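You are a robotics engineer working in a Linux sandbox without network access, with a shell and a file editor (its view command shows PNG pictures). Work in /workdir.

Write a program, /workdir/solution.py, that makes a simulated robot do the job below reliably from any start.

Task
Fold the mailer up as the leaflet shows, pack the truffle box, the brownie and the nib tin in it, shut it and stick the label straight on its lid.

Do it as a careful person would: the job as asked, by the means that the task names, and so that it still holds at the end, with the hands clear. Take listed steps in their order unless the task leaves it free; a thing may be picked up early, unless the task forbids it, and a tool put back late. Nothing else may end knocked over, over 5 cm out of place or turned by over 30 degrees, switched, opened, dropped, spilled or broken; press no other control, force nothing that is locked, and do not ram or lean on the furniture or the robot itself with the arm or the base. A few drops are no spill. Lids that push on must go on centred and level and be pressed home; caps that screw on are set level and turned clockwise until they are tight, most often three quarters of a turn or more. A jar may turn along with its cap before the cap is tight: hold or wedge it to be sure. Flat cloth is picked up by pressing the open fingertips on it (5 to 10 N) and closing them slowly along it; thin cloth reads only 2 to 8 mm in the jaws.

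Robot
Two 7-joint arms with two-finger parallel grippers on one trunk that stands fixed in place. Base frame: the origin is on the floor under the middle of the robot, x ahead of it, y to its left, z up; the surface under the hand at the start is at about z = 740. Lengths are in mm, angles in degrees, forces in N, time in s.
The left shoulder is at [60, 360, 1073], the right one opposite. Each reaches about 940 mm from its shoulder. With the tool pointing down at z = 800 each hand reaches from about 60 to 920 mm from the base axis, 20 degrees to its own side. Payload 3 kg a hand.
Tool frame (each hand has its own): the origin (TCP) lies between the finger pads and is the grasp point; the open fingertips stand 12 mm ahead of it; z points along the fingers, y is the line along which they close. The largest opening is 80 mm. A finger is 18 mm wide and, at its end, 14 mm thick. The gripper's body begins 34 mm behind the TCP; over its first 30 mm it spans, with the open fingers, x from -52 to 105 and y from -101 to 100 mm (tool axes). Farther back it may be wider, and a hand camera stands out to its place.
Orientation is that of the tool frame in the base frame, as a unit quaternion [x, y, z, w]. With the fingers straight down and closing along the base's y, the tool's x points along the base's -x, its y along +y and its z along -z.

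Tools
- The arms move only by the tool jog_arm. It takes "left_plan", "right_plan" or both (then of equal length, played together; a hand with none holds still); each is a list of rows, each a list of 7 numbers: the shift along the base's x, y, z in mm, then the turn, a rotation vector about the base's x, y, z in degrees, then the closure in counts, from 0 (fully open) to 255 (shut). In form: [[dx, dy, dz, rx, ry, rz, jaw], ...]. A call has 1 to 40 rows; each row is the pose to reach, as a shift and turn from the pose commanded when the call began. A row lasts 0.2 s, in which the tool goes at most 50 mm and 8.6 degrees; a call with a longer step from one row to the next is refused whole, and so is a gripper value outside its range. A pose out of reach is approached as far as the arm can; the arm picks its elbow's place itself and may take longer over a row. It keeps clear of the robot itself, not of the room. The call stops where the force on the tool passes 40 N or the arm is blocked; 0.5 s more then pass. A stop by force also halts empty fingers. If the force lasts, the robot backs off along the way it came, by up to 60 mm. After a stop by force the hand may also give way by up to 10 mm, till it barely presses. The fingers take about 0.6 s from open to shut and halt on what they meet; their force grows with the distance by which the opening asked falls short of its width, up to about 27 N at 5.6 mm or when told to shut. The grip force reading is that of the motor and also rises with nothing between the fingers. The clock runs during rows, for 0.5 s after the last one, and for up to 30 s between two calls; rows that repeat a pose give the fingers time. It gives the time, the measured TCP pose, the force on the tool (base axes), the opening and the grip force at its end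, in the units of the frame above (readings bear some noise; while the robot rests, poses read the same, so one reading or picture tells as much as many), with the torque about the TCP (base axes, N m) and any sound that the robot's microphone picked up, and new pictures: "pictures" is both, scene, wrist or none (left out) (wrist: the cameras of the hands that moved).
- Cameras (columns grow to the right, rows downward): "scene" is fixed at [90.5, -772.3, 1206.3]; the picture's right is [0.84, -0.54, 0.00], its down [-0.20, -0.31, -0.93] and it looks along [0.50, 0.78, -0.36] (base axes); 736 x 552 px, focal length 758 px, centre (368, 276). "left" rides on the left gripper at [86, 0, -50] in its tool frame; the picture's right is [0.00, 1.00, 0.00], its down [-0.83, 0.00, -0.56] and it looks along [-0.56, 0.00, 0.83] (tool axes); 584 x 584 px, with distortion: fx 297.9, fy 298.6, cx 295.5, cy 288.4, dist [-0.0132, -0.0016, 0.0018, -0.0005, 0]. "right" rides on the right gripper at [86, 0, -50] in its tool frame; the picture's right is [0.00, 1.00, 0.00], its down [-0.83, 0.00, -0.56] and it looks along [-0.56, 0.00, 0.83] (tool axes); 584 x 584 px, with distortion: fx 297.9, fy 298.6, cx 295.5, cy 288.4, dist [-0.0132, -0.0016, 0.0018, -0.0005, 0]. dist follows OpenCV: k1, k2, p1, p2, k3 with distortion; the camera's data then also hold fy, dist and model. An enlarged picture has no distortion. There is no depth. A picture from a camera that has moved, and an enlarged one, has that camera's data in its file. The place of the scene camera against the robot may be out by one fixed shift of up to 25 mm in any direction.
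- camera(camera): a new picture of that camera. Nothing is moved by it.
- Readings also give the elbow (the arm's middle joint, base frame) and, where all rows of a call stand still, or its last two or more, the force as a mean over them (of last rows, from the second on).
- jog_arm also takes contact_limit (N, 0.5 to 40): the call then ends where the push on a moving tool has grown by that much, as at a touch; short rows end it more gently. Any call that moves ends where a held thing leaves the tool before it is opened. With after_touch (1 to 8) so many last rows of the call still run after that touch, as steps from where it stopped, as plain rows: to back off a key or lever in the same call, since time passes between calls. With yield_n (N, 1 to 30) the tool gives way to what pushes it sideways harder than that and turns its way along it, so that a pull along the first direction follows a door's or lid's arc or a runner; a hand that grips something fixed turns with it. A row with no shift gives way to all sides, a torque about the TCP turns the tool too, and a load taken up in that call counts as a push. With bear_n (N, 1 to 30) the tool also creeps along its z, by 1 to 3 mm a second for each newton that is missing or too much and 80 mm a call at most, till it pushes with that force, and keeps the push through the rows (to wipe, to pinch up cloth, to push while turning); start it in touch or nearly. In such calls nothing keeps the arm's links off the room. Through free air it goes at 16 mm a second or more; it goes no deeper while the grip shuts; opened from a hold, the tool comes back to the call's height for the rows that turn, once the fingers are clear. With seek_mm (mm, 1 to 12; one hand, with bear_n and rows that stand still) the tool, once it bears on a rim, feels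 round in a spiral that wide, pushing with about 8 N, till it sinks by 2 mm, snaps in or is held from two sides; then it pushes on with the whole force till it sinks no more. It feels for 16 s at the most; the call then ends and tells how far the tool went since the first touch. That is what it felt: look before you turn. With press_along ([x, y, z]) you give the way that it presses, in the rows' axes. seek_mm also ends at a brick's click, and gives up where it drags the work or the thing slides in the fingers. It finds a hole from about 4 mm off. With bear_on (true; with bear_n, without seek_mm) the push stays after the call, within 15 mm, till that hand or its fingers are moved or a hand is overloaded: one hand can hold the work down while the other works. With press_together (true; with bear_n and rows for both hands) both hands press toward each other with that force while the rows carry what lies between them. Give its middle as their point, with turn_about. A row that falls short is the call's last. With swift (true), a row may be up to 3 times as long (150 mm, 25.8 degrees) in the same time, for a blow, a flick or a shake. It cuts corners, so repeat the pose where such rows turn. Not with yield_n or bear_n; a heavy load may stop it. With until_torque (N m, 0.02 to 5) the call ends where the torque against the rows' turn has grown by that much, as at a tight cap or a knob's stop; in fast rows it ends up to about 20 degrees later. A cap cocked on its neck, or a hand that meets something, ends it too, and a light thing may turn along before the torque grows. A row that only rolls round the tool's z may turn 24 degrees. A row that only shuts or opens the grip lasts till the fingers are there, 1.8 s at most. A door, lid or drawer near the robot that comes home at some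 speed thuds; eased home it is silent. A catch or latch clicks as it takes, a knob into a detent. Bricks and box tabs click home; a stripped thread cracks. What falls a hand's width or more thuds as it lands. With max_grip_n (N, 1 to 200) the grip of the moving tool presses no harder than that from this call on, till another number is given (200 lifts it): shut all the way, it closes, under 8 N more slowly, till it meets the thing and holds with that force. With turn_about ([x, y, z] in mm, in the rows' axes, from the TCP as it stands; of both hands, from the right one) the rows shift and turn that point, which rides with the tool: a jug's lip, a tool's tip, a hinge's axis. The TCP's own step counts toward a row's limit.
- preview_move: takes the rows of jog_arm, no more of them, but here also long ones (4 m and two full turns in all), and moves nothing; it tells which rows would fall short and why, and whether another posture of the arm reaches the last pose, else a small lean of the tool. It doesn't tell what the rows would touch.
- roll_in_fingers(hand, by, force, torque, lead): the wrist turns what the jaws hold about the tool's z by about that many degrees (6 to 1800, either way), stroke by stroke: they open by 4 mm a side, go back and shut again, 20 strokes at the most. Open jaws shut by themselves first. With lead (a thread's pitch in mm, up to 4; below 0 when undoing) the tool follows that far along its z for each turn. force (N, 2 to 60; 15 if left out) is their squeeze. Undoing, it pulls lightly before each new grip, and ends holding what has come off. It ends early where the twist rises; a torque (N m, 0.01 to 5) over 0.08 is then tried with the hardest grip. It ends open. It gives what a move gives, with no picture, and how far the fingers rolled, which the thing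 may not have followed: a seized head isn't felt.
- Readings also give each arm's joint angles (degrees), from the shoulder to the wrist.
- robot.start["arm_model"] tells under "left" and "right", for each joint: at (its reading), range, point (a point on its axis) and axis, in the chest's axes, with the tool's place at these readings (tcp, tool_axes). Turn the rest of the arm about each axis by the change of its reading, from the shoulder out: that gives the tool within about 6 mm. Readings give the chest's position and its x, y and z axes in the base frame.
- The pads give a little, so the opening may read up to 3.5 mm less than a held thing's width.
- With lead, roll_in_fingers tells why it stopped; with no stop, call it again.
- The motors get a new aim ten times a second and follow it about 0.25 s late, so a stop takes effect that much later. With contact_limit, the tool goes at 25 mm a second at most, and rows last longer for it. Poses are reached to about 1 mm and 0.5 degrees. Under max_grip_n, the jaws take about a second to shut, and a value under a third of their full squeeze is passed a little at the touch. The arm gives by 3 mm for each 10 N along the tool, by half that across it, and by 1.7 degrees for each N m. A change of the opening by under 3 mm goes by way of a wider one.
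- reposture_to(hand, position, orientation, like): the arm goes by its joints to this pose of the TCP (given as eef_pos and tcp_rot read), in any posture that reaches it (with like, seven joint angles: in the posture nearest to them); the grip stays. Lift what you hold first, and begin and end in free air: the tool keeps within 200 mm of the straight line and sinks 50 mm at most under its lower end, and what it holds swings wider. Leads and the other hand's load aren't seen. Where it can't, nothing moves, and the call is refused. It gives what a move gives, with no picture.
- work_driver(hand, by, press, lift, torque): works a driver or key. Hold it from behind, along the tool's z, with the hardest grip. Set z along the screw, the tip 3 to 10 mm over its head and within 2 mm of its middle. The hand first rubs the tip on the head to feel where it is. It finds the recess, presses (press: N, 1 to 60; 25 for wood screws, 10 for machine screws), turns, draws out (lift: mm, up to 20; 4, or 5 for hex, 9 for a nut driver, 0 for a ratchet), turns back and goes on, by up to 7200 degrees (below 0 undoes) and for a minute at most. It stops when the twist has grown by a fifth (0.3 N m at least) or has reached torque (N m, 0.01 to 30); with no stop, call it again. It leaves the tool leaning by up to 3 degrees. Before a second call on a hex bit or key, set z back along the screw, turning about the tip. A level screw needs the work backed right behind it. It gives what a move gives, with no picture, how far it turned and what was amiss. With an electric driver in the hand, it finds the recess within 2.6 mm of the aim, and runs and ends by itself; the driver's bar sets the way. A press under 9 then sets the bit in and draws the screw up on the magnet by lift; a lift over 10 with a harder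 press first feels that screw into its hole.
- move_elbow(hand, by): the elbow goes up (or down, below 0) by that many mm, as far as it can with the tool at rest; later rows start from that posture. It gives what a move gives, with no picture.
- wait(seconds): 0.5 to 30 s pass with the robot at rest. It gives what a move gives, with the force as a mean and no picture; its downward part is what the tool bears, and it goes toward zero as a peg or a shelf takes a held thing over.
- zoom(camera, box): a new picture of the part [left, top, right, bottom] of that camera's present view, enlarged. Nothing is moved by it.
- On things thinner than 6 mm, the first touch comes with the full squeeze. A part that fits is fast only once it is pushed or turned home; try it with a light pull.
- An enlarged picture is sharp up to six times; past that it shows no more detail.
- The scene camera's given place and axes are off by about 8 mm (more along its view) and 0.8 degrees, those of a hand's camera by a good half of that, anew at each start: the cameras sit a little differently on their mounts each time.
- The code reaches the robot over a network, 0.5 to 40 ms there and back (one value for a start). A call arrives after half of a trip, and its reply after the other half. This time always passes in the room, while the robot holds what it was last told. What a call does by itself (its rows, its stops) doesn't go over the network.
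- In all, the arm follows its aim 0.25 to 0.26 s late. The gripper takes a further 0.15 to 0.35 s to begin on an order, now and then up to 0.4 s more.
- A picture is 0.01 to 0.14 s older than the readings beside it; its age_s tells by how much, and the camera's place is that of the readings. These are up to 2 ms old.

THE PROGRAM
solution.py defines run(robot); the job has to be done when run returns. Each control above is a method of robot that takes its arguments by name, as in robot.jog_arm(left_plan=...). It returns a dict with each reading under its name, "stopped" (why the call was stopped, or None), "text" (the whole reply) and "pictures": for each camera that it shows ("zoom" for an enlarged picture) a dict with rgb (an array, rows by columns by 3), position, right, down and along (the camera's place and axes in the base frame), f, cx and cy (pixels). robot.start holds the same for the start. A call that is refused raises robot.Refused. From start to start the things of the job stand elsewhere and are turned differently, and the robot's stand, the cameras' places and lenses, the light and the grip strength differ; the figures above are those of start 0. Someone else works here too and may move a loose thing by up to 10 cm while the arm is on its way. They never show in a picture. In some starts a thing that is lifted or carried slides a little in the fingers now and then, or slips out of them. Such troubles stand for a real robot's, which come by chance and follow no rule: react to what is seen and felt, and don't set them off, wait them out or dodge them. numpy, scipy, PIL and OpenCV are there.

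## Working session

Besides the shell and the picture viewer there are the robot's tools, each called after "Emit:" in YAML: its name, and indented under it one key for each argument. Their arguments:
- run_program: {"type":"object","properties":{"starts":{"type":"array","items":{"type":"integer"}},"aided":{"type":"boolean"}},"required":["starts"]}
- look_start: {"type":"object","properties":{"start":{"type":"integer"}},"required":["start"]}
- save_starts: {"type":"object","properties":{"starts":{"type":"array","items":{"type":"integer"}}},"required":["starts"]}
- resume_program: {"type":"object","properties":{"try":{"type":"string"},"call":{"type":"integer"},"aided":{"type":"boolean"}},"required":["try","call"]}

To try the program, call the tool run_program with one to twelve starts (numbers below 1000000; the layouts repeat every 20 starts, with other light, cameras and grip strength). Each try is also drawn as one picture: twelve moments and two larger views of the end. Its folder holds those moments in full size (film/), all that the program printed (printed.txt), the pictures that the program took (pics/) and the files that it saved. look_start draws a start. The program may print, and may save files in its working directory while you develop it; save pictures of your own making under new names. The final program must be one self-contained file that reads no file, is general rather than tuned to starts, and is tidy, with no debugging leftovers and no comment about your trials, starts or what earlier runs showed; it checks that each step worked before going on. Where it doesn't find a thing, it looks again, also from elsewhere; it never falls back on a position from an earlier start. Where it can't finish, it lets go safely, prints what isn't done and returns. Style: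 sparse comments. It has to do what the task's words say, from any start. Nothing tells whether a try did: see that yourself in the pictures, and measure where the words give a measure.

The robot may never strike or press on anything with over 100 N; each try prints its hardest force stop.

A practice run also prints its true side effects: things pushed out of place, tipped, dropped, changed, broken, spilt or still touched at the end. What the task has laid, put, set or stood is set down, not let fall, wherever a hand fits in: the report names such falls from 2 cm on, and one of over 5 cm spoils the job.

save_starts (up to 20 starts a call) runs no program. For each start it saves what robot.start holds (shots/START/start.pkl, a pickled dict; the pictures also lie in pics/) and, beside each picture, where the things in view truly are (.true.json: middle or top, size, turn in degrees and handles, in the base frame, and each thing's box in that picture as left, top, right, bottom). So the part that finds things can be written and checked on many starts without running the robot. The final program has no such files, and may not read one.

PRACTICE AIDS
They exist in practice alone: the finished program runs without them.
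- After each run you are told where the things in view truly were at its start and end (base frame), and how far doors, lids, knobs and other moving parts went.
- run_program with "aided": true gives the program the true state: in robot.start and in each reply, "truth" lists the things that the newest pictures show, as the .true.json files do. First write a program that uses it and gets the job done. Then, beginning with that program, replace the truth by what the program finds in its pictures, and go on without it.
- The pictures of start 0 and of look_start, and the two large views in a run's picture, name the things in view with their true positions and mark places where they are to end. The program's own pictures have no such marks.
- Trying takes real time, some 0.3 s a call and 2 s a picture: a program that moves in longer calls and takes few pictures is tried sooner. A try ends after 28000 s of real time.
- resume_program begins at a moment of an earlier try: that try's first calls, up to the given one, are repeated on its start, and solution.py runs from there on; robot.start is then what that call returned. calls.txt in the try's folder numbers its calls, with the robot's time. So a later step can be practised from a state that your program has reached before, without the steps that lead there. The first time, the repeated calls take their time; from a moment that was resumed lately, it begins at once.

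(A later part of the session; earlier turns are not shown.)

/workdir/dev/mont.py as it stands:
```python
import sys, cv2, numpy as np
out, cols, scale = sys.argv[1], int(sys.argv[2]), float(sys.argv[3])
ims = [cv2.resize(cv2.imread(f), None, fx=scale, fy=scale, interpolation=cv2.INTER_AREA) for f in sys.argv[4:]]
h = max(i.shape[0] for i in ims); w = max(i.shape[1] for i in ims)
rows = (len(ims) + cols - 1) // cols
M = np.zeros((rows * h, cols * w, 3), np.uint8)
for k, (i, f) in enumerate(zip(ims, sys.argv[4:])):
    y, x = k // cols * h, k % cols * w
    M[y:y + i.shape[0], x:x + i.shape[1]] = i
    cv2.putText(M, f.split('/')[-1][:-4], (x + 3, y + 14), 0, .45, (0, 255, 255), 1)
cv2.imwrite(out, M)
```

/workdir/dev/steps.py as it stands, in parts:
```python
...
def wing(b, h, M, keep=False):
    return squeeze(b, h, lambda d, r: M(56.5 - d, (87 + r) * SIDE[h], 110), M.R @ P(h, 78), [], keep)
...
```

```bash
cd /workdir; cut -c1-130 runs/034_start19/log.txt | sed 's/ lfEar=-[0-9] rfEar=-[0-9]//; s/ e=\[[^]]*\]//g' | uniq; cut -c1-200 runs/034_start18/log.txt
```

```text
[5] hold t=7.7 | l F=[-4.6  2.9 22.4] w=79.8
lift True [[-7.3, 0.8, 5.7], [-5.9, -3.0, 15.1], [-9.2, -1.7, 26.7], [-5.0, 0.4, 41.2]]
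     fWall=41 (509, 11, 741, -95, 0)
     fWall=72 (509, 11, 741, -95, 0)
     fWall=34 (509, 11, 741, -95, 0)
  !![17] short left [510.9  39.5 777.5] [-5.3  1.2 -8.9] [ 0.1  0.3 -0. ] [-0.2 -0.2 -0.3] [19.1, 54.2, 12.9, 84.2, 7.9, 86.8, 21.
[21] hold t=28.3 | l F=[-4.   3.9 19.6] w=79.8
[23] 140 t=32.6 | r F=[-6.6 -1.   2.1] w=39.2
     fWall=137 (510, 11, 741, -95, 0)
  !![24] stopped in row 2 (left hand): the force on the tool passed its limit at 40 N (the readings are 
     fWall=135 (512, 11, 741, -95, 0)
  !![25] stopped in row 6 (right hand): the force on the tool passed its limit at 40 N (the readings are
[25] 169 t=34.9 | r F=[-1.1  1.5  3. ] w=39.2
     fWall=138 (522, 11, 741, -95, 0)
     fWall=76 (526, 10, 741, -95, 0)
=== front done 28
[29] pinched t=47.4 | l F=[-0.7  0.1  2.3] w=2.4
     fWall=90 (490, -21, 742, -90, 0)
  !![32] stopped in row 3 (right hand): the force on the tool passed its limit at 40 N (the readings are
     bWall=2 fWall=88 (533, -21, 888, -90, 34)
wing [ 190. -110.   56.]
     bWall=2 fWall=76 Lid=2 rLidWing=3 (490, -17, 748, -89, 5)
     bWall=2 fWall=76 Lid=2 rLidWing=2 (487, -16, 748, -88, 4)
[40] hold t=70.7 | l F=[-2.1  4.1 18.6] w=79.5
     bWall=7 fWall=76 Lid=3 rLidWing=11 (487, -15, 741, -88, 0)
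[41] 70 t=72.6 | l F=[-2.6  4.5 19.9] w=79.5 | r F=[ 0.9  0.3 -1.3] w=0.0
     fWall=76 rLidWing=27 (488, -15, 741, -87, 0)
[42] 110 t=73.9 | l F=[-1.1  5.2 20.4] w=79.5 | r F=[-0.9 -0.1 -0.8] w=0.0
     fWall=76 (488, -15, 741, -87, 0)
     fWall=76 rLidWing=27 (488, -15, 741, -87, 0)
  !![45] stopped in row 4 (left hand): the force on the tool passed its limit at 40 N (the readings are 
[48] hold t=85.6 | l F=[-5.7  2.7 19.9] w=65.7
[49] 110 t=87.6 | l F=[-4.3  3.5 17.7] w=65.7 | r F=[-0.1 -0.7  0.2] w=0.0
      (487, -15, 742, -88, 0)
[50] 150 t=89.1 | l F=[-6.   3.5 20.1] w=65.7 | r F=[-0.6 -0.5 -0.3] w=0.0
     fWall=76 (487, -15, 741, -88, 0)
     fWall=76 (487, -15, 742, -87, 0)
[52] 166 t=93.7 | l F=[-0.4  0.8 -0.1] w=0.0 | r F=[ 0.4 -0.1  0.2] w=0.0
     fWall=76 (487, -15, 742, -87, 0)
  !![54] stopped in row 3 (left hand): the force on the tool passed its limit at 40 N (the readings are 
[56] hold t=101.1 | l F=[-3.4  1.8 11.5] w=65.6
     rLidWing=27 (488, -15, 742, -88, 0)
      (488, -15, 742, -88, 0)
=== walls done 59
[61] pinched t=116.8 | r F=[-1.4 -2.4  6.2] w=2.5
     fWall=90 (480, -41, 742, -90, 0)
[64] press t=120.8 | r F=[-0.9  0.  10.7] w=2.5
     fWall=90 (480, -41, 741, -90, 0)
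[66] in t=131.8 | l F=[0.6 0.9 0.1] w=35.7
     fWall=90 lfEar=142 (481, -42, 742, -90, 0)
[67] flat t=132.9 | l F=[-0.9  0.5  0.8] w=4.3
     fWall=90 lfEar=172 (481, -41, 741, -90, 0)
     fWall=90 lfEar=91 (481, -41, 741, -90, 0)
[71] in t=141.8 | l F=[ 0.6  0.5 -0.1] w=36.7
     fWall=90 lfEar=91 (481, -41, 741, -90, 0)
[72] flat t=142.9 | l F=[0.9 0.  1.1] w=0.0
     fWall=90 lfEar=91 (481, -41, 741, -90, 0)
     fWall=76 lfEar=91 (479, -42, 783, -90, 10)
flap [ -2. 195.  42.]
     fWall=90 lfEar=91 lInneWall=7 lOuteWall=13 lWallTop=8 (482, -43, 742, -90, 0)
[80] press t=155.1 | r F=[-1.  -2.7 12.6] w=2.5
     fWall=90 lfEar=91 lInneWall=7 lOuteWall=13 lWallTop=8 (482, -43, 741, -90, 0)
[81] up t=157.0 | l F=[1.1 0.6 0.1] w=36.1
     fWall=90 lfEar=91 lInneWall=6 lOuteWall=85 lWallTop=7 (482, -42, 742, -90, 0)
[82] over t=158.9 | l F=[-1.  -0.3  2.5] w=36.1
     fWall=90 lfEar=91 lInneWall=12 lOuteWall=90 lWallTop=56 (482, -42, 741, -90, 0)
     fWall=90 lfEar=91 lOuteWall=45 lWallTop=25 (482, -42, 741, -90, 0)
[86] over t=169.8 | l F=[0.8 0.5 1.7] w=47.9
     fWall=90 lfEar=91 lInneWall=10 lOuteWall=90 lWallTop=78 (482, -42, 741, -90, 0)
[87] down t=171.7 | l F=[ 0.6 -1.8  2. ] w=48.1
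     fWall=90 lfEar=91 lInneWall=42 lOuteWall=90 lWallTop=100 (482, -42, 741, -90, 0)
[91] shut t=176.9 | l F=[-0.9  1.6  8.4] w=8.9
     fWall=90 lfEar=90 lInneWall=110 lOuteWall=90 lWallTop=70 (481, -40, 741, -90, 0)
     fWall=90 lfEar=90 lInneWall=109 lOuteWall=90 lWallTop=70 (481, -40, 741, -90, 0)
home 5 [-3.9 96.5 78. ]
     fWall=90 lfEar=90 lInneWall=109 lOuteWall=90 lWallTop=70 (481, -40, 741, -90, 0)
home 12 [-3.9 96.2 77.8]
     fWall=90 lfEar=90 lInneWall=109 lOuteWall=90 lWallTop=69 (481, -41, 741, -90, 0)
home 22 [-3.9 95.9 77.8]
     fWall=90 lfEar=90 lInneWall=109 lOuteWall=90 lWallTop=69 (481, -41, 741, -90, 0)
  !![97] short left [462. 158. 890.] [ -0.1   1.3 -10.7] [0.2 0.1 0.1] [ 0.8 -0.1  0.3] [16.4, 4.0, 9.9, 147.2, -1.4, 29.0, 27.6]
     fWall=90 lfEar=90 lInneWall=109 lOuteWall=90 lWallTop=70 (481, -41, 741, -90, 0)
     fWall=90 lfEar=90 lInneWall=109 lOuteWall=90 lWallTop=70 (482, -41, 742, -90, 0)
=== left done 99
[101] pinched t=197.8 | l F=[1.  0.3 0.1] w=2.8
     fWall=90 lfEar=90 lInneWall=109 lOuteWall=90 lWallTop=70 (480, 19, 741, -90, 0)
[104] press t=202.3 | l F=[-2.7 -0.5 12.7] w=2.8
     fWall=90 lfEar=90 lInneWall=109 lOuteWall=90 lWallTop=70 (480, 19, 742, -90, 0)
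  !![105] stopped in row 35 (right hand): the force on the tool passed its limit at 40 N (the readings ar
[106] in t=213.7 | r F=[ 0.2 -0.8  1. ] w=35.9
     fWall=90 lfEar=90 lInneWall=108 lOuteWall=90 lWallTop=70 rfEar=144 (480, 18, 742, -90, 0)
[107] flat t=214.8 | r F=[1.3 0.9 0.9] w=5.1
     fWall=90 lfEar=90 lInneWall=108 lOuteWall=90 lWallTop=70 rfEar=172 (481, 19, 742, -89, 0)
     fWall=90 lfEar=90 lInneWall=108 lOuteWall=90 lWallTop=70 rfEar=91 (480, 18, 742, -90, 0)
[111] in t=223.1 | r F=[-0.7 -0.1 -0.3] w=35.6
     fWall=90 lfEar=90 lInneWall=108 lOuteWall=90 lWallTop=70 rfEar=91 (480, 18, 742, -90, 0)
[112] flat t=224.2 | r F=[-0.1 -0.1  0.3] w=0.0
     fWall=90 lfEar=90 lInneWall=108 lOuteWall=90 lWallTop=70 rfEar=91 (480, 18, 742, -90, 0)
     fWall=90 lfEar=90 lInneWall=107 lOuteWall=90 lWallTop=70 rLidWing=27 (480, 18, 742, -90, 0)
     fWall=87 lfEar=89 lInneWall=85 lOuteWall=86 lWallTop=58 rfEar=91 (480, 20, 799, -90, 1)
flap [   0. -194.   58.]
     fWall=87 lfEar=89 lInneWall=84 lOuteWall=86 lWallTop=59 rfEar=91 rInneWall=8 rOuteWall=13 rWallTop=8 (481, 20, 745, -90, 2)
[120] press t=237.5 | l F=[-1.3  3.2  9.6] w=2.8
     fWall=90 lfEar=89 lInneWall=84 lOuteWall=86 lWallTop=60 rfEar=91 rInneWall=8 rOuteWall=13 rWallTop=9 (482, 20, 741, -90, 0)
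[121] up t=239.6 | r F=[-0.1  0.4  0.5] w=36.4
     fWall=90 lfEar=89 lInneWall=84 lOuteWall=86 lWallTop=60 rfEar=91 rInneWall=6 rOuteWall=86 rWallTop=7 (482, 19, 741, -90, 0)
[122] over t=241.5 | r F=[-0.2 -2.2  0.9] w=36.4
     fWall=90 lfEar=89 lInneWall=84 lOuteWall=86 lWallTop=60 rfEar=91 rInneWall=12 rOuteWall=90 rWallTop=57 (482, 20, 741, -90, 0)
     fWall=90 lfEar=89 lInneWall=84 lOuteWall=86 lWallTop=61 rfEar=91 rOuteWall=45 rWallTop=26 (481, 19, 742, -90, 0)
[126] over t=252.3 | r F=[ 0.7 -0.5  0.9] w=47.6
     fWall=90 lfEar=89 lInneWall=82 lOuteWall=87 lWallTop=62 rfEar=91 rInneWall=10 rOuteWall=90 rWallTop=78 (481, 19, 742, -90, 0)
[127] down t=254.2 | r F=[-1.  2.  2.] w=48.3
     fWall=90 lfEar=89 lInneWall=82 lOuteWall=87 lWallTop=62 rfEar=90 rInneWall=38 rOuteWall=90 rWallTop=100 (481, 19, 741, -90, 0
  !![129] stopped in row 3 (right hand): the held thing left the tool; the commanded pose is now the meas
[131] shut t=260.0 | r F=[ 1.3 -2.3  5.9] w=8.8
     fWall=89 lfEar=89 lInneWall=82 lOuteWall=87 lWallTop=62 rfEar=90 rInneWall=106 rOuteWall=90 rWallTop=74 (482, 18, 741, -90, 0
     fWall=89 lfEar=89 lInneWall=82 lOuteWall=87 lWallTop=62 rfEar=90 rInneWall=101 rOuteWall=90 rWallTop=78 (482, 18, 741, -90, 0
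     fWall=90 lfEar=89 lInneWall=82 lOuteWall=87 lWallTop=63 rfEar=90 rInneWall=100 rOuteWall=90 rWallTop=79 (481, 18, 742, -90, 0
  ~~[134] heard: click, click
home 5 [ -6.4 -95.3  77.1]
     fWall=90 lfEar=89 lInneWall=82 lOuteWall=87 lWallTop=63 rfEar=90 rInneWall=98 rOuteWall=90 rWallTop=81 (481, 18, 741, -90, 0)
home 12 [ -6.2 -94.7  76.3]
     fWall=89 lfEar=89 lInneWall=81 lOuteWall=87 lWallTop=63 rfEar=90 rInneWall=95 rOuteWall=90 rWallTop=84 (481, 18, 741, -90, 0)
home 22 [ -6.2 -94.5  75.9]
     fWall=89 lfEar=89 lInneWall=81 lOuteWall=87 lWallTop=63 rfEar=90 rInneWall=91 rOuteWall=90 rWallTop=89 (481, 18, 741, -90, 0)
  !![137] short right [ 461. -181.  890.] [ 1.5 -2.3 -8.6] [-0.2 -0.  -0.2] [-1.   0.4  0.2] [114.9, -37.2, -96.3, 144.7, -56.1, 4
     fWall=90 lfEar=89 lInneWall=81 lOuteWall=87 lWallTop=63 rfEar=90 rInneWall=91 rOuteWall=90 rWallTop=89 (481, 18, 742, -90, 0)
     fWall=89 lfEar=88 lInneWall=63 lOuteWall=52 lWallTop=54 rfEar=90 rInneWall=91 rOuteWall=90 rWallTop=89 (485, 28, 742, -95, 0)
=== right done 139
  !![141] stopped in row 19 (left hand): the force on the tool passed its limit at 40 N (the readings are
brownie [-0.19, -0.03, -0.07] 0.1
[145] set t=290.9 | l F=[0.5 0.5 0.7] w=0.1
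brownie [248.5 372.1  21. ]
     fWall=89 lfEar=88 lInneWall=64 lOuteWall=51 lWallTop=55 rfEar=90 rInneWall=91 rOuteWall=90 rWallTop=89 (485, 28, 742, -95, 0)
truffle box [-0.08, 0.09, -0.63] 39.3
[152] set t=310.9 | l F=[ 0.5  0.  -0.4] w=39.3
truffle box [ 1.6 50.3 21. ]
     fWall=89 lfEar=90 lInneWall=64 lOuteWall=43 lWallTop=54 rfEar=90 rInneWall=91 rOuteWall=90 rWallTop=89 (486, 41, 741, -98, 0)
nib tin [-0.05, -0.27, -0.45] 44.5
  !![159] stopped in row 22 (left hand): the held thing left the tool; the commanded pose is now the meas
[159] set t=329.7 | l F=[ 0.1 -0.2  2.3] w=18.5
nib tin [ -0.4 -61.7  14. ]
     fWall=89 lfEar=90 lInneWall=64 lOuteWall=43 rfEar=90 rInneWall=91 rOuteWall=90 rWallTop=89 (485, 35, 741, -97, 0)
=== packed 161
[165] rim t=342.6 | l F=[-2.6  1.7 13.8] w=59.9
[167] in t=347.5 | r F=[ 0.4 -0.2 -0.2] w=36.4
     lfEar=94 lInneWall=66 lOuteWall=45 lWallTop=56 rfEar=90 rInneWall=91 rOuteWall=90 rWallTop=89 (485, 35, 741, -97, 0)
[168] flat t=348.6 | r F=[-0.5  0.1  0.6] w=0.0
     lfEar=95 lInneWall=66 lOuteWall=45 lWallTop=56 rfEar=90 rInneWall=91 rOuteWall=90 rWallTop=89 (485, 35, 741, -97, 0)
     fWall=89 lfEar=96 lInneWall=66 lOuteWall=45 lWallTop=56 rInneWall=91 rOuteWall=90 rWallTop=89 (485, 35, 741, -97, 0)
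[173] rim t=356.1 | r F=[ 0.5 -0.5 14.4] w=60.1
[176] in t=362.4 | l F=[0.  0.2 0.3] w=35.3
     lfEar=91 lInneWall=64 lOuteWall=44 lWallTop=55 rfEar=90 rInneWall=91 rOuteWall=90 rWallTop=89 (485, 35, 741, -97, 0)
[177] flat t=363.6 | l F=[ 0.3 -0.5  0. ] w=0.2
     lfEar=91 lInneWall=64 lOuteWall=44 lWallTop=55 rfEar=90 rInneWall=91 rOuteWall=90 rWallTop=89 (485, 35, 741, -97, 0)
[179] press t=366.0 | l F=[-0.2  0.   1.6] w=0.2
     lfEar=91 lInneWall=64 lOuteWall=43 lWallTop=57 rfEar=90 rInneWall=91 rOuteWall=90 rWallTop=89 (485, 35, 741, -97, 0)
[183] in t=381.3 | r F=[-0.4  0.2  0.2] w=36.2
     fWall=89 lfEar=90 lInneWall=64 lOuteWall=29 lWallTop=54 rInneWall=91 rWallTop=89 (481, 18, 741, -98, 0)
[184] flat t=382.4 | r F=[-0.7 -0.7  0. ] w=0.0
     fWall=89 lfEar=90 lInneWall=64 lOuteWall=29 lWallTop=54 rInneWall=91 rWallTop=89 (481, 18, 741, -98, 0)
     fWall=89 lfEar=90 lInneWall=64 lOuteWall=29 lWallTop=54 rWallTop=89 (481, 18, 741, -98, 0)
     fWall=89 lfEar=90 lInneWall=64 lOuteWall=39 lWallTop=54 rWallTop=89 (481, 18, 741, -98, 0)
=== flaps done 188
[191] rim t=394.5 | l F=[-3.1  2.  14. ] w=59.9
[192] vee t=397.2 | r F=[ 1.1  0.5 -0.3] w=35.2
     fWall=89 lfEar=92 lInneWall=66 lOuteWall=44 lWallTop=57 rInneWall=91 rOuteWall=90 rWallTop=89 (481, 18, 741, -98, 0)
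[193] lid 30 t=399.1 | r F=[-0.4  0.5  0. ] w=39.0
     fWall=89 lfEar=93 lInneWall=66 lOuteWall=44 lWallTop=57 rfEar=90 rInneWall=91 rOuteWall=90 rWallTop=89 (481, 18, 741, -98, 0)
[194] lid 58 t=401.1 | r F=[0.  0.  0.5] w=42.9
     fWall=89 lfEar=94 lInneWall=66 lOuteWall=44 lWallTop=57 rfEar=90 rInneWall=91 rOuteWall=90 rWallTop=89 (481, 18, 741, -98, 0)
[195] lid 73 t=403.4 | r F=[ 2.7  0.2 13.4] w=51.3
     fWall=89 lfEar=97 lInneWall=66 lOuteWall=44 lWallTop=56 rfEar=90 rInneWall=91 rOuteWall=90 rWallTop=89 (481, 18, 741, -98, 0)
  !![196] stopped in row 8 (right hand): the force on the tool passed its limit at 44 N (the readings are
[196] down t=405.4 | r F=[0.9 0.2 0.5] w=74.6
     fWall=84 lfEar=97 lInneWall=65 lOuteWall=43 lWallTop=57 rfEar=89 rInneWall=91 rOuteWall=90 rWallTop=88 (465, 19, 742, -102, 0
     fWall=84 lbEar=9 lInneWall=66 lOuteWall=34 lWallTop=57 rfEar=89 rInneWall=91 rOuteWall=90 rWallTop=88 (462, -5, 787, -101, 22
lid 5 [-40.1 -15.7  82.3]
     fWall=89 lbEar=5 lInneWall=66 lOuteWall=41 lWallTop=57 rfEar=90 rInneWall=91 rOuteWall=90 rWallTop=88 (494, 8, 751, -99, 5)
lid 12 [-40.1 -16.   76.8]
     fWall=89 lbEar=2 lInneWall=66 lOuteWall=41 lWallTop=57 rfEar=90 rInneWall=91 rOuteWall=90 rWallTop=88 (495, 11, 746, -99, 3)
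     fWall=87 lbEar=3 lInneWall=64 lOuteWall=34 lWallTop=55 rfEar=90 rInneWall=91 rOuteWall=90 rWallTop=88 (489, -16, 814, -98, 29
     fWall=87 lbEar=3 lInneWall=64 lOuteWall=35 lWallTop=55 rfEar=90 rInneWall=91 rOuteWall=90 rWallTop=88 (489, -16, 814, -98, 29
{'name': 'label', 'centre': [666.0, -279.0, 815.0], 'size': [56.0, 80.0, 0.0], 'yaw': -103.0, 'tilt': 0, 'foot_top_z': [814.0, 816.0]}
[7] at t=15.4 | l e=[ 0.1 -0.1  0. ] F=[ 0.8  0.1 -0.2] w=80.0 | r e=[0.6 0.3 0.3] F=[-0.6 -0.4 -0.1] w=24.1
[8] shut t=17.2 | l e=[-0.4  0.   0.2] F=[ 1.3  0.2 -0.6] w=80.0 | r e=[ 0.  -0.4  4.7] F=[-4.7 -0.8 12.5] w=0.2
{'name': 'label', 'centre': [666.0, -279.0, 820.0], 'size': [56.0, 80.0, 0.0], 'yaw': -103.0, 'tilt': 0, 'foot_top_z': [815.0, 825.0]}
[9] pull t=19.3 | l e=[ 0.  -0.1  0. ] F=[ 0.4 -0.2  0.8] w=80.0 | r e=[-0.7 -0.8  0.5] F=[ 0.4 -0.7  0.4] w=0.2
{'name': 'label', 'centre': [627.0, -270.0, 818.0], 'size': [56.0, 80.0, 0.0], 'yaw': -103.0, 'tilt': 18, 'foot_top_z': [805.0, 830.0]}
[10] pull t=21.1 | l e=[ 0.  -0.2  0. ] F=[-0.1  0.1  0.1] w=80.0 | r e=[ 0.4  0.8 -0.7] F=[0.6 0.  0.1] w=0.2
{'name': 'label', 'centre': [589.0, -264.0, 825.0], 'size': [56.0, 80.0, 0.0], 'yaw': -103.0, 'tilt': 36, 'foot_top_z': [806.0, 844.0]}
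{'name': 'label', 'centre': [569.0, -259.0, 875.0], 'size': [56.0, 80.0, 0.0], 'yaw': -103.0, 'tilt': 36, 'foot_top_z': [856.0, 894.0]}
{'name': 'label', 'centre': [565.0, -279.0, 842.0], 'size': [56.0, 80.0, 0.0], 'yaw': -103.0, 'tilt': 36, 'foot_top_z': [823.0, 860.0]}
```

```bash
cd /workdir
ls runs/034_start18/pics/*.png | xargs -n1 basename | tr '\n' ' '; cd runs/034_start18/pics; python3 ../../../dev/mont.py /tmp/m.png 4 0.8 $(ls *right*.png *zoom*.png | sort | uniq | grep -v ^000)
```

```text
000_left.png 000_right.png 000_scene.png 001_right.png 002_zoom.png 003_right.png 004_zoom.png 005_right.png 007_right.png 009_right.png 009_scene.png 010_right.png 010_scene.png 011_right.png 011_scene.png 012_right.png 012_scene.png 013_right.png 013_scene.png 015_scene.png 016_right.png 016_scene.png 
```

View /tmp/m.png

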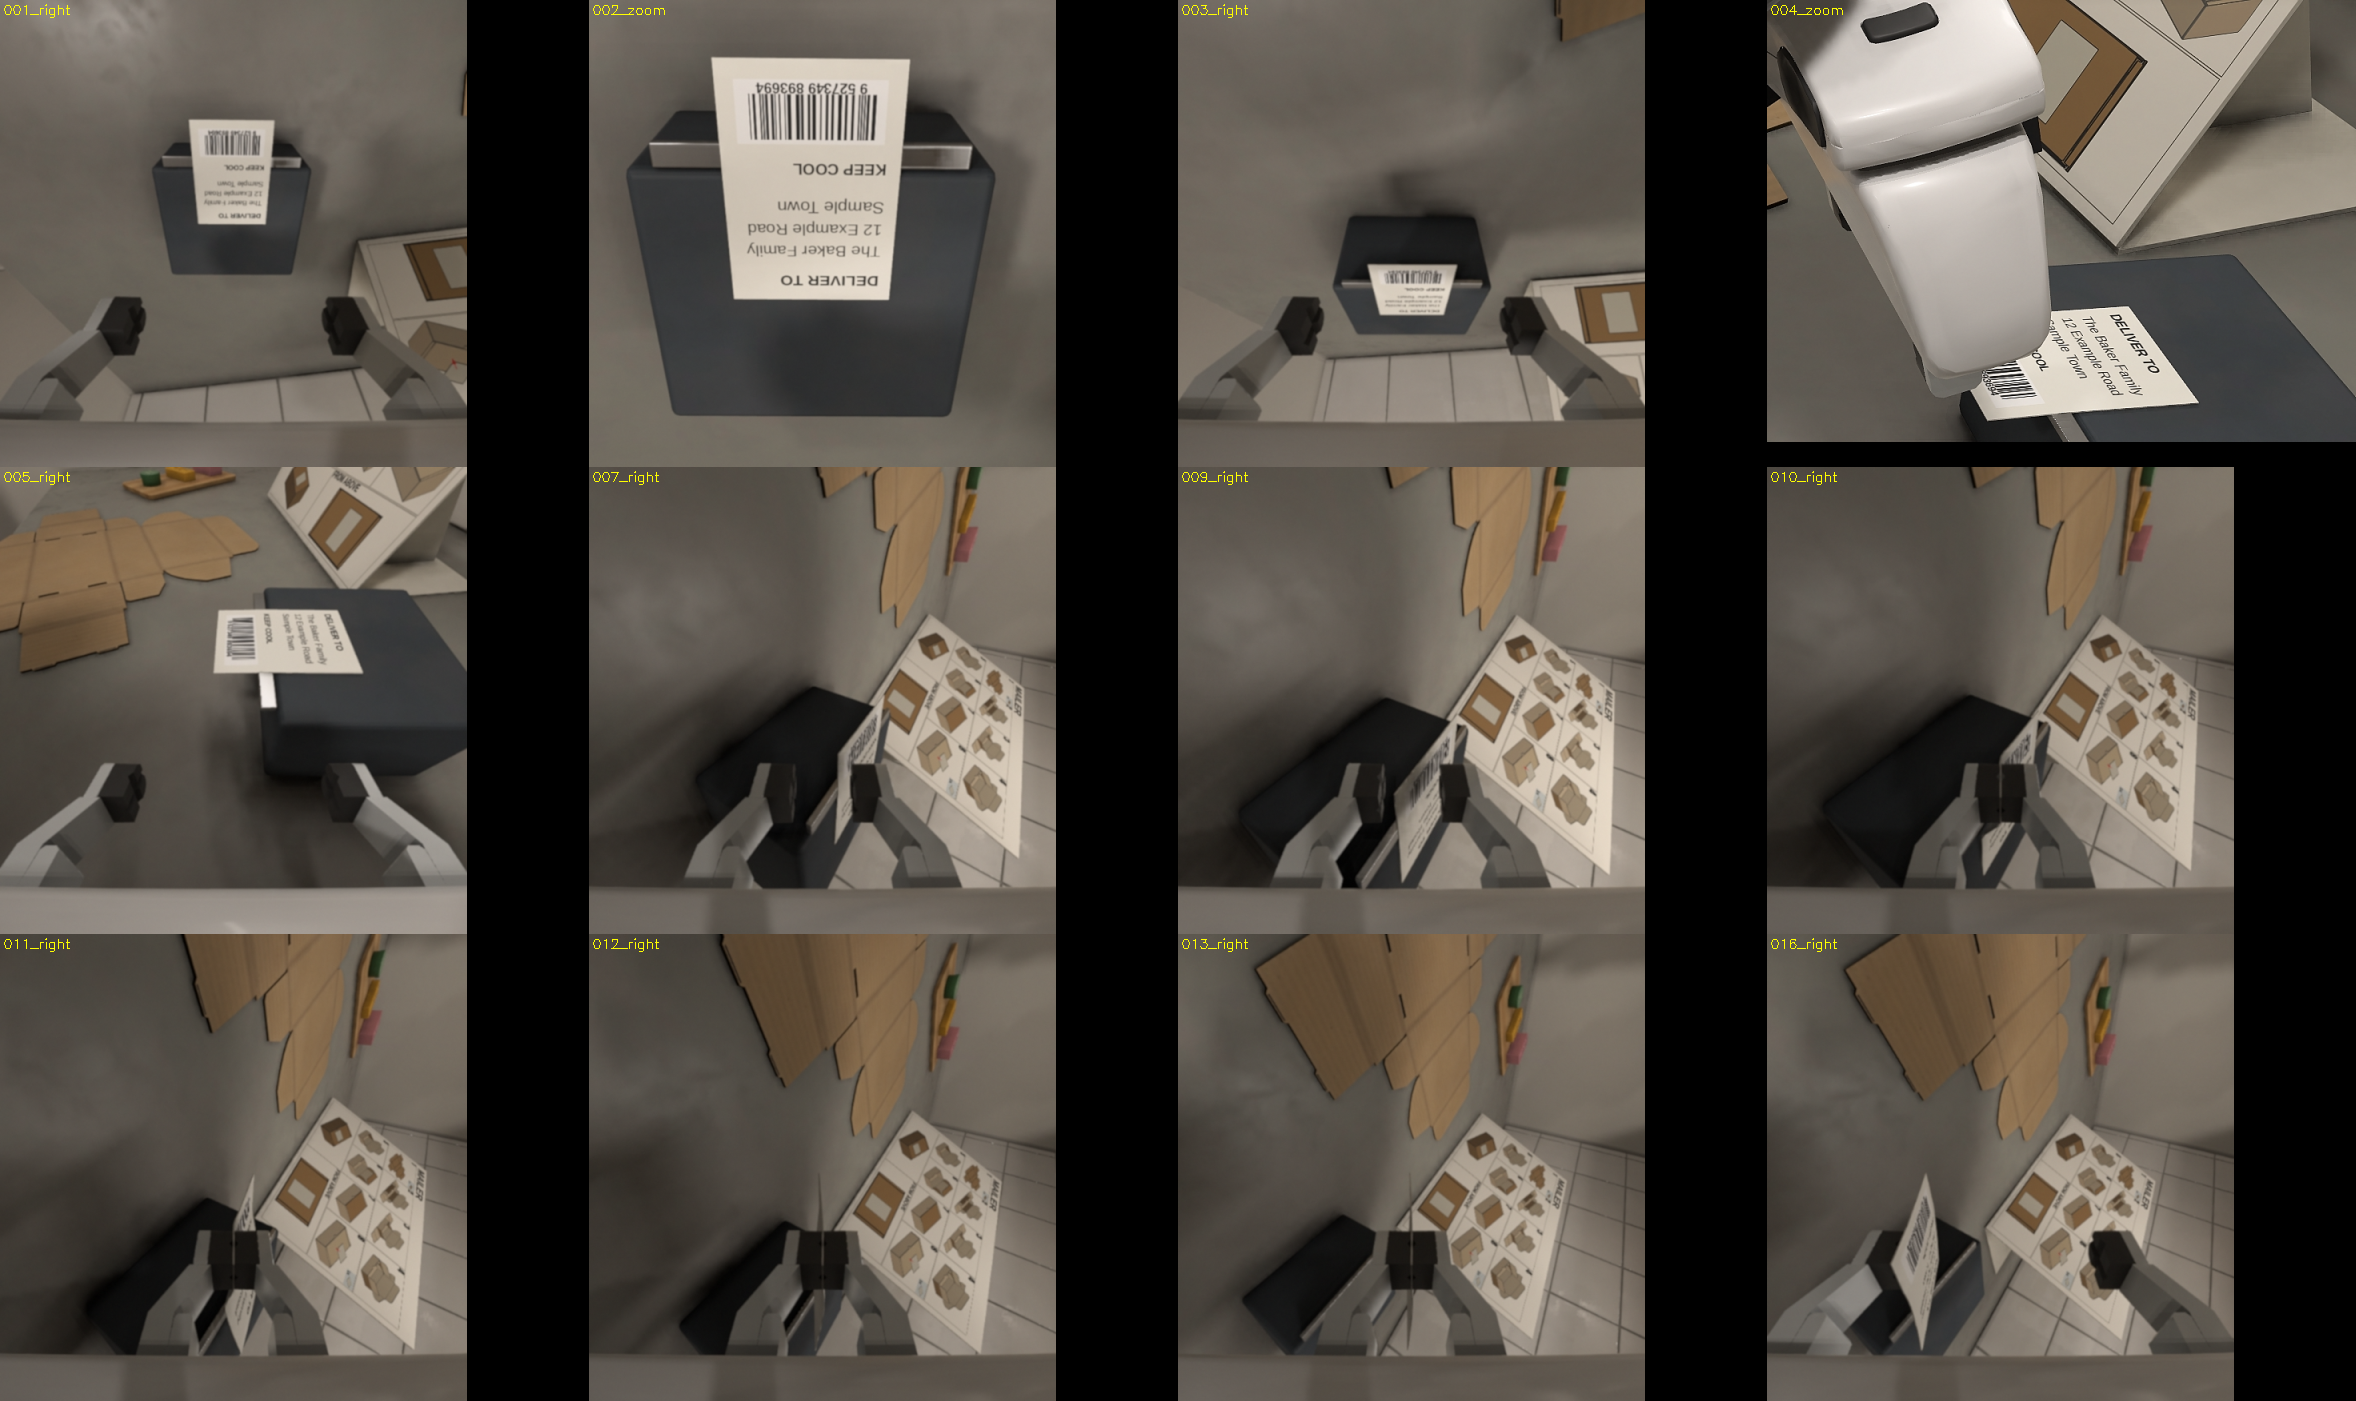

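```bash
cd /workdir; ls; ls runs | tail -5; wc -l dev/*.py
```

```text
L
__pycache__
dev
pics
runs
shots
solution.py
start0
032_start15
032_start19
033_start19
034_start18
034_start19
   24 dev/e1.py
   14 dev/e2.py
   10 dev/e3.py
    3 dev/e4.py
   39 dev/e5.py
   31 dev/e6.py
   11 dev/e7.py
   52 dev/kin.py
    7 dev/lay.py
  178 dev/lib0.py
   20 dev/man.py
   56 dev/mock.py
   11 dev/mont.py
   21 dev/plan.py
  193 dev/steps.py
  123 dev/steps_old.py
  793 total
```

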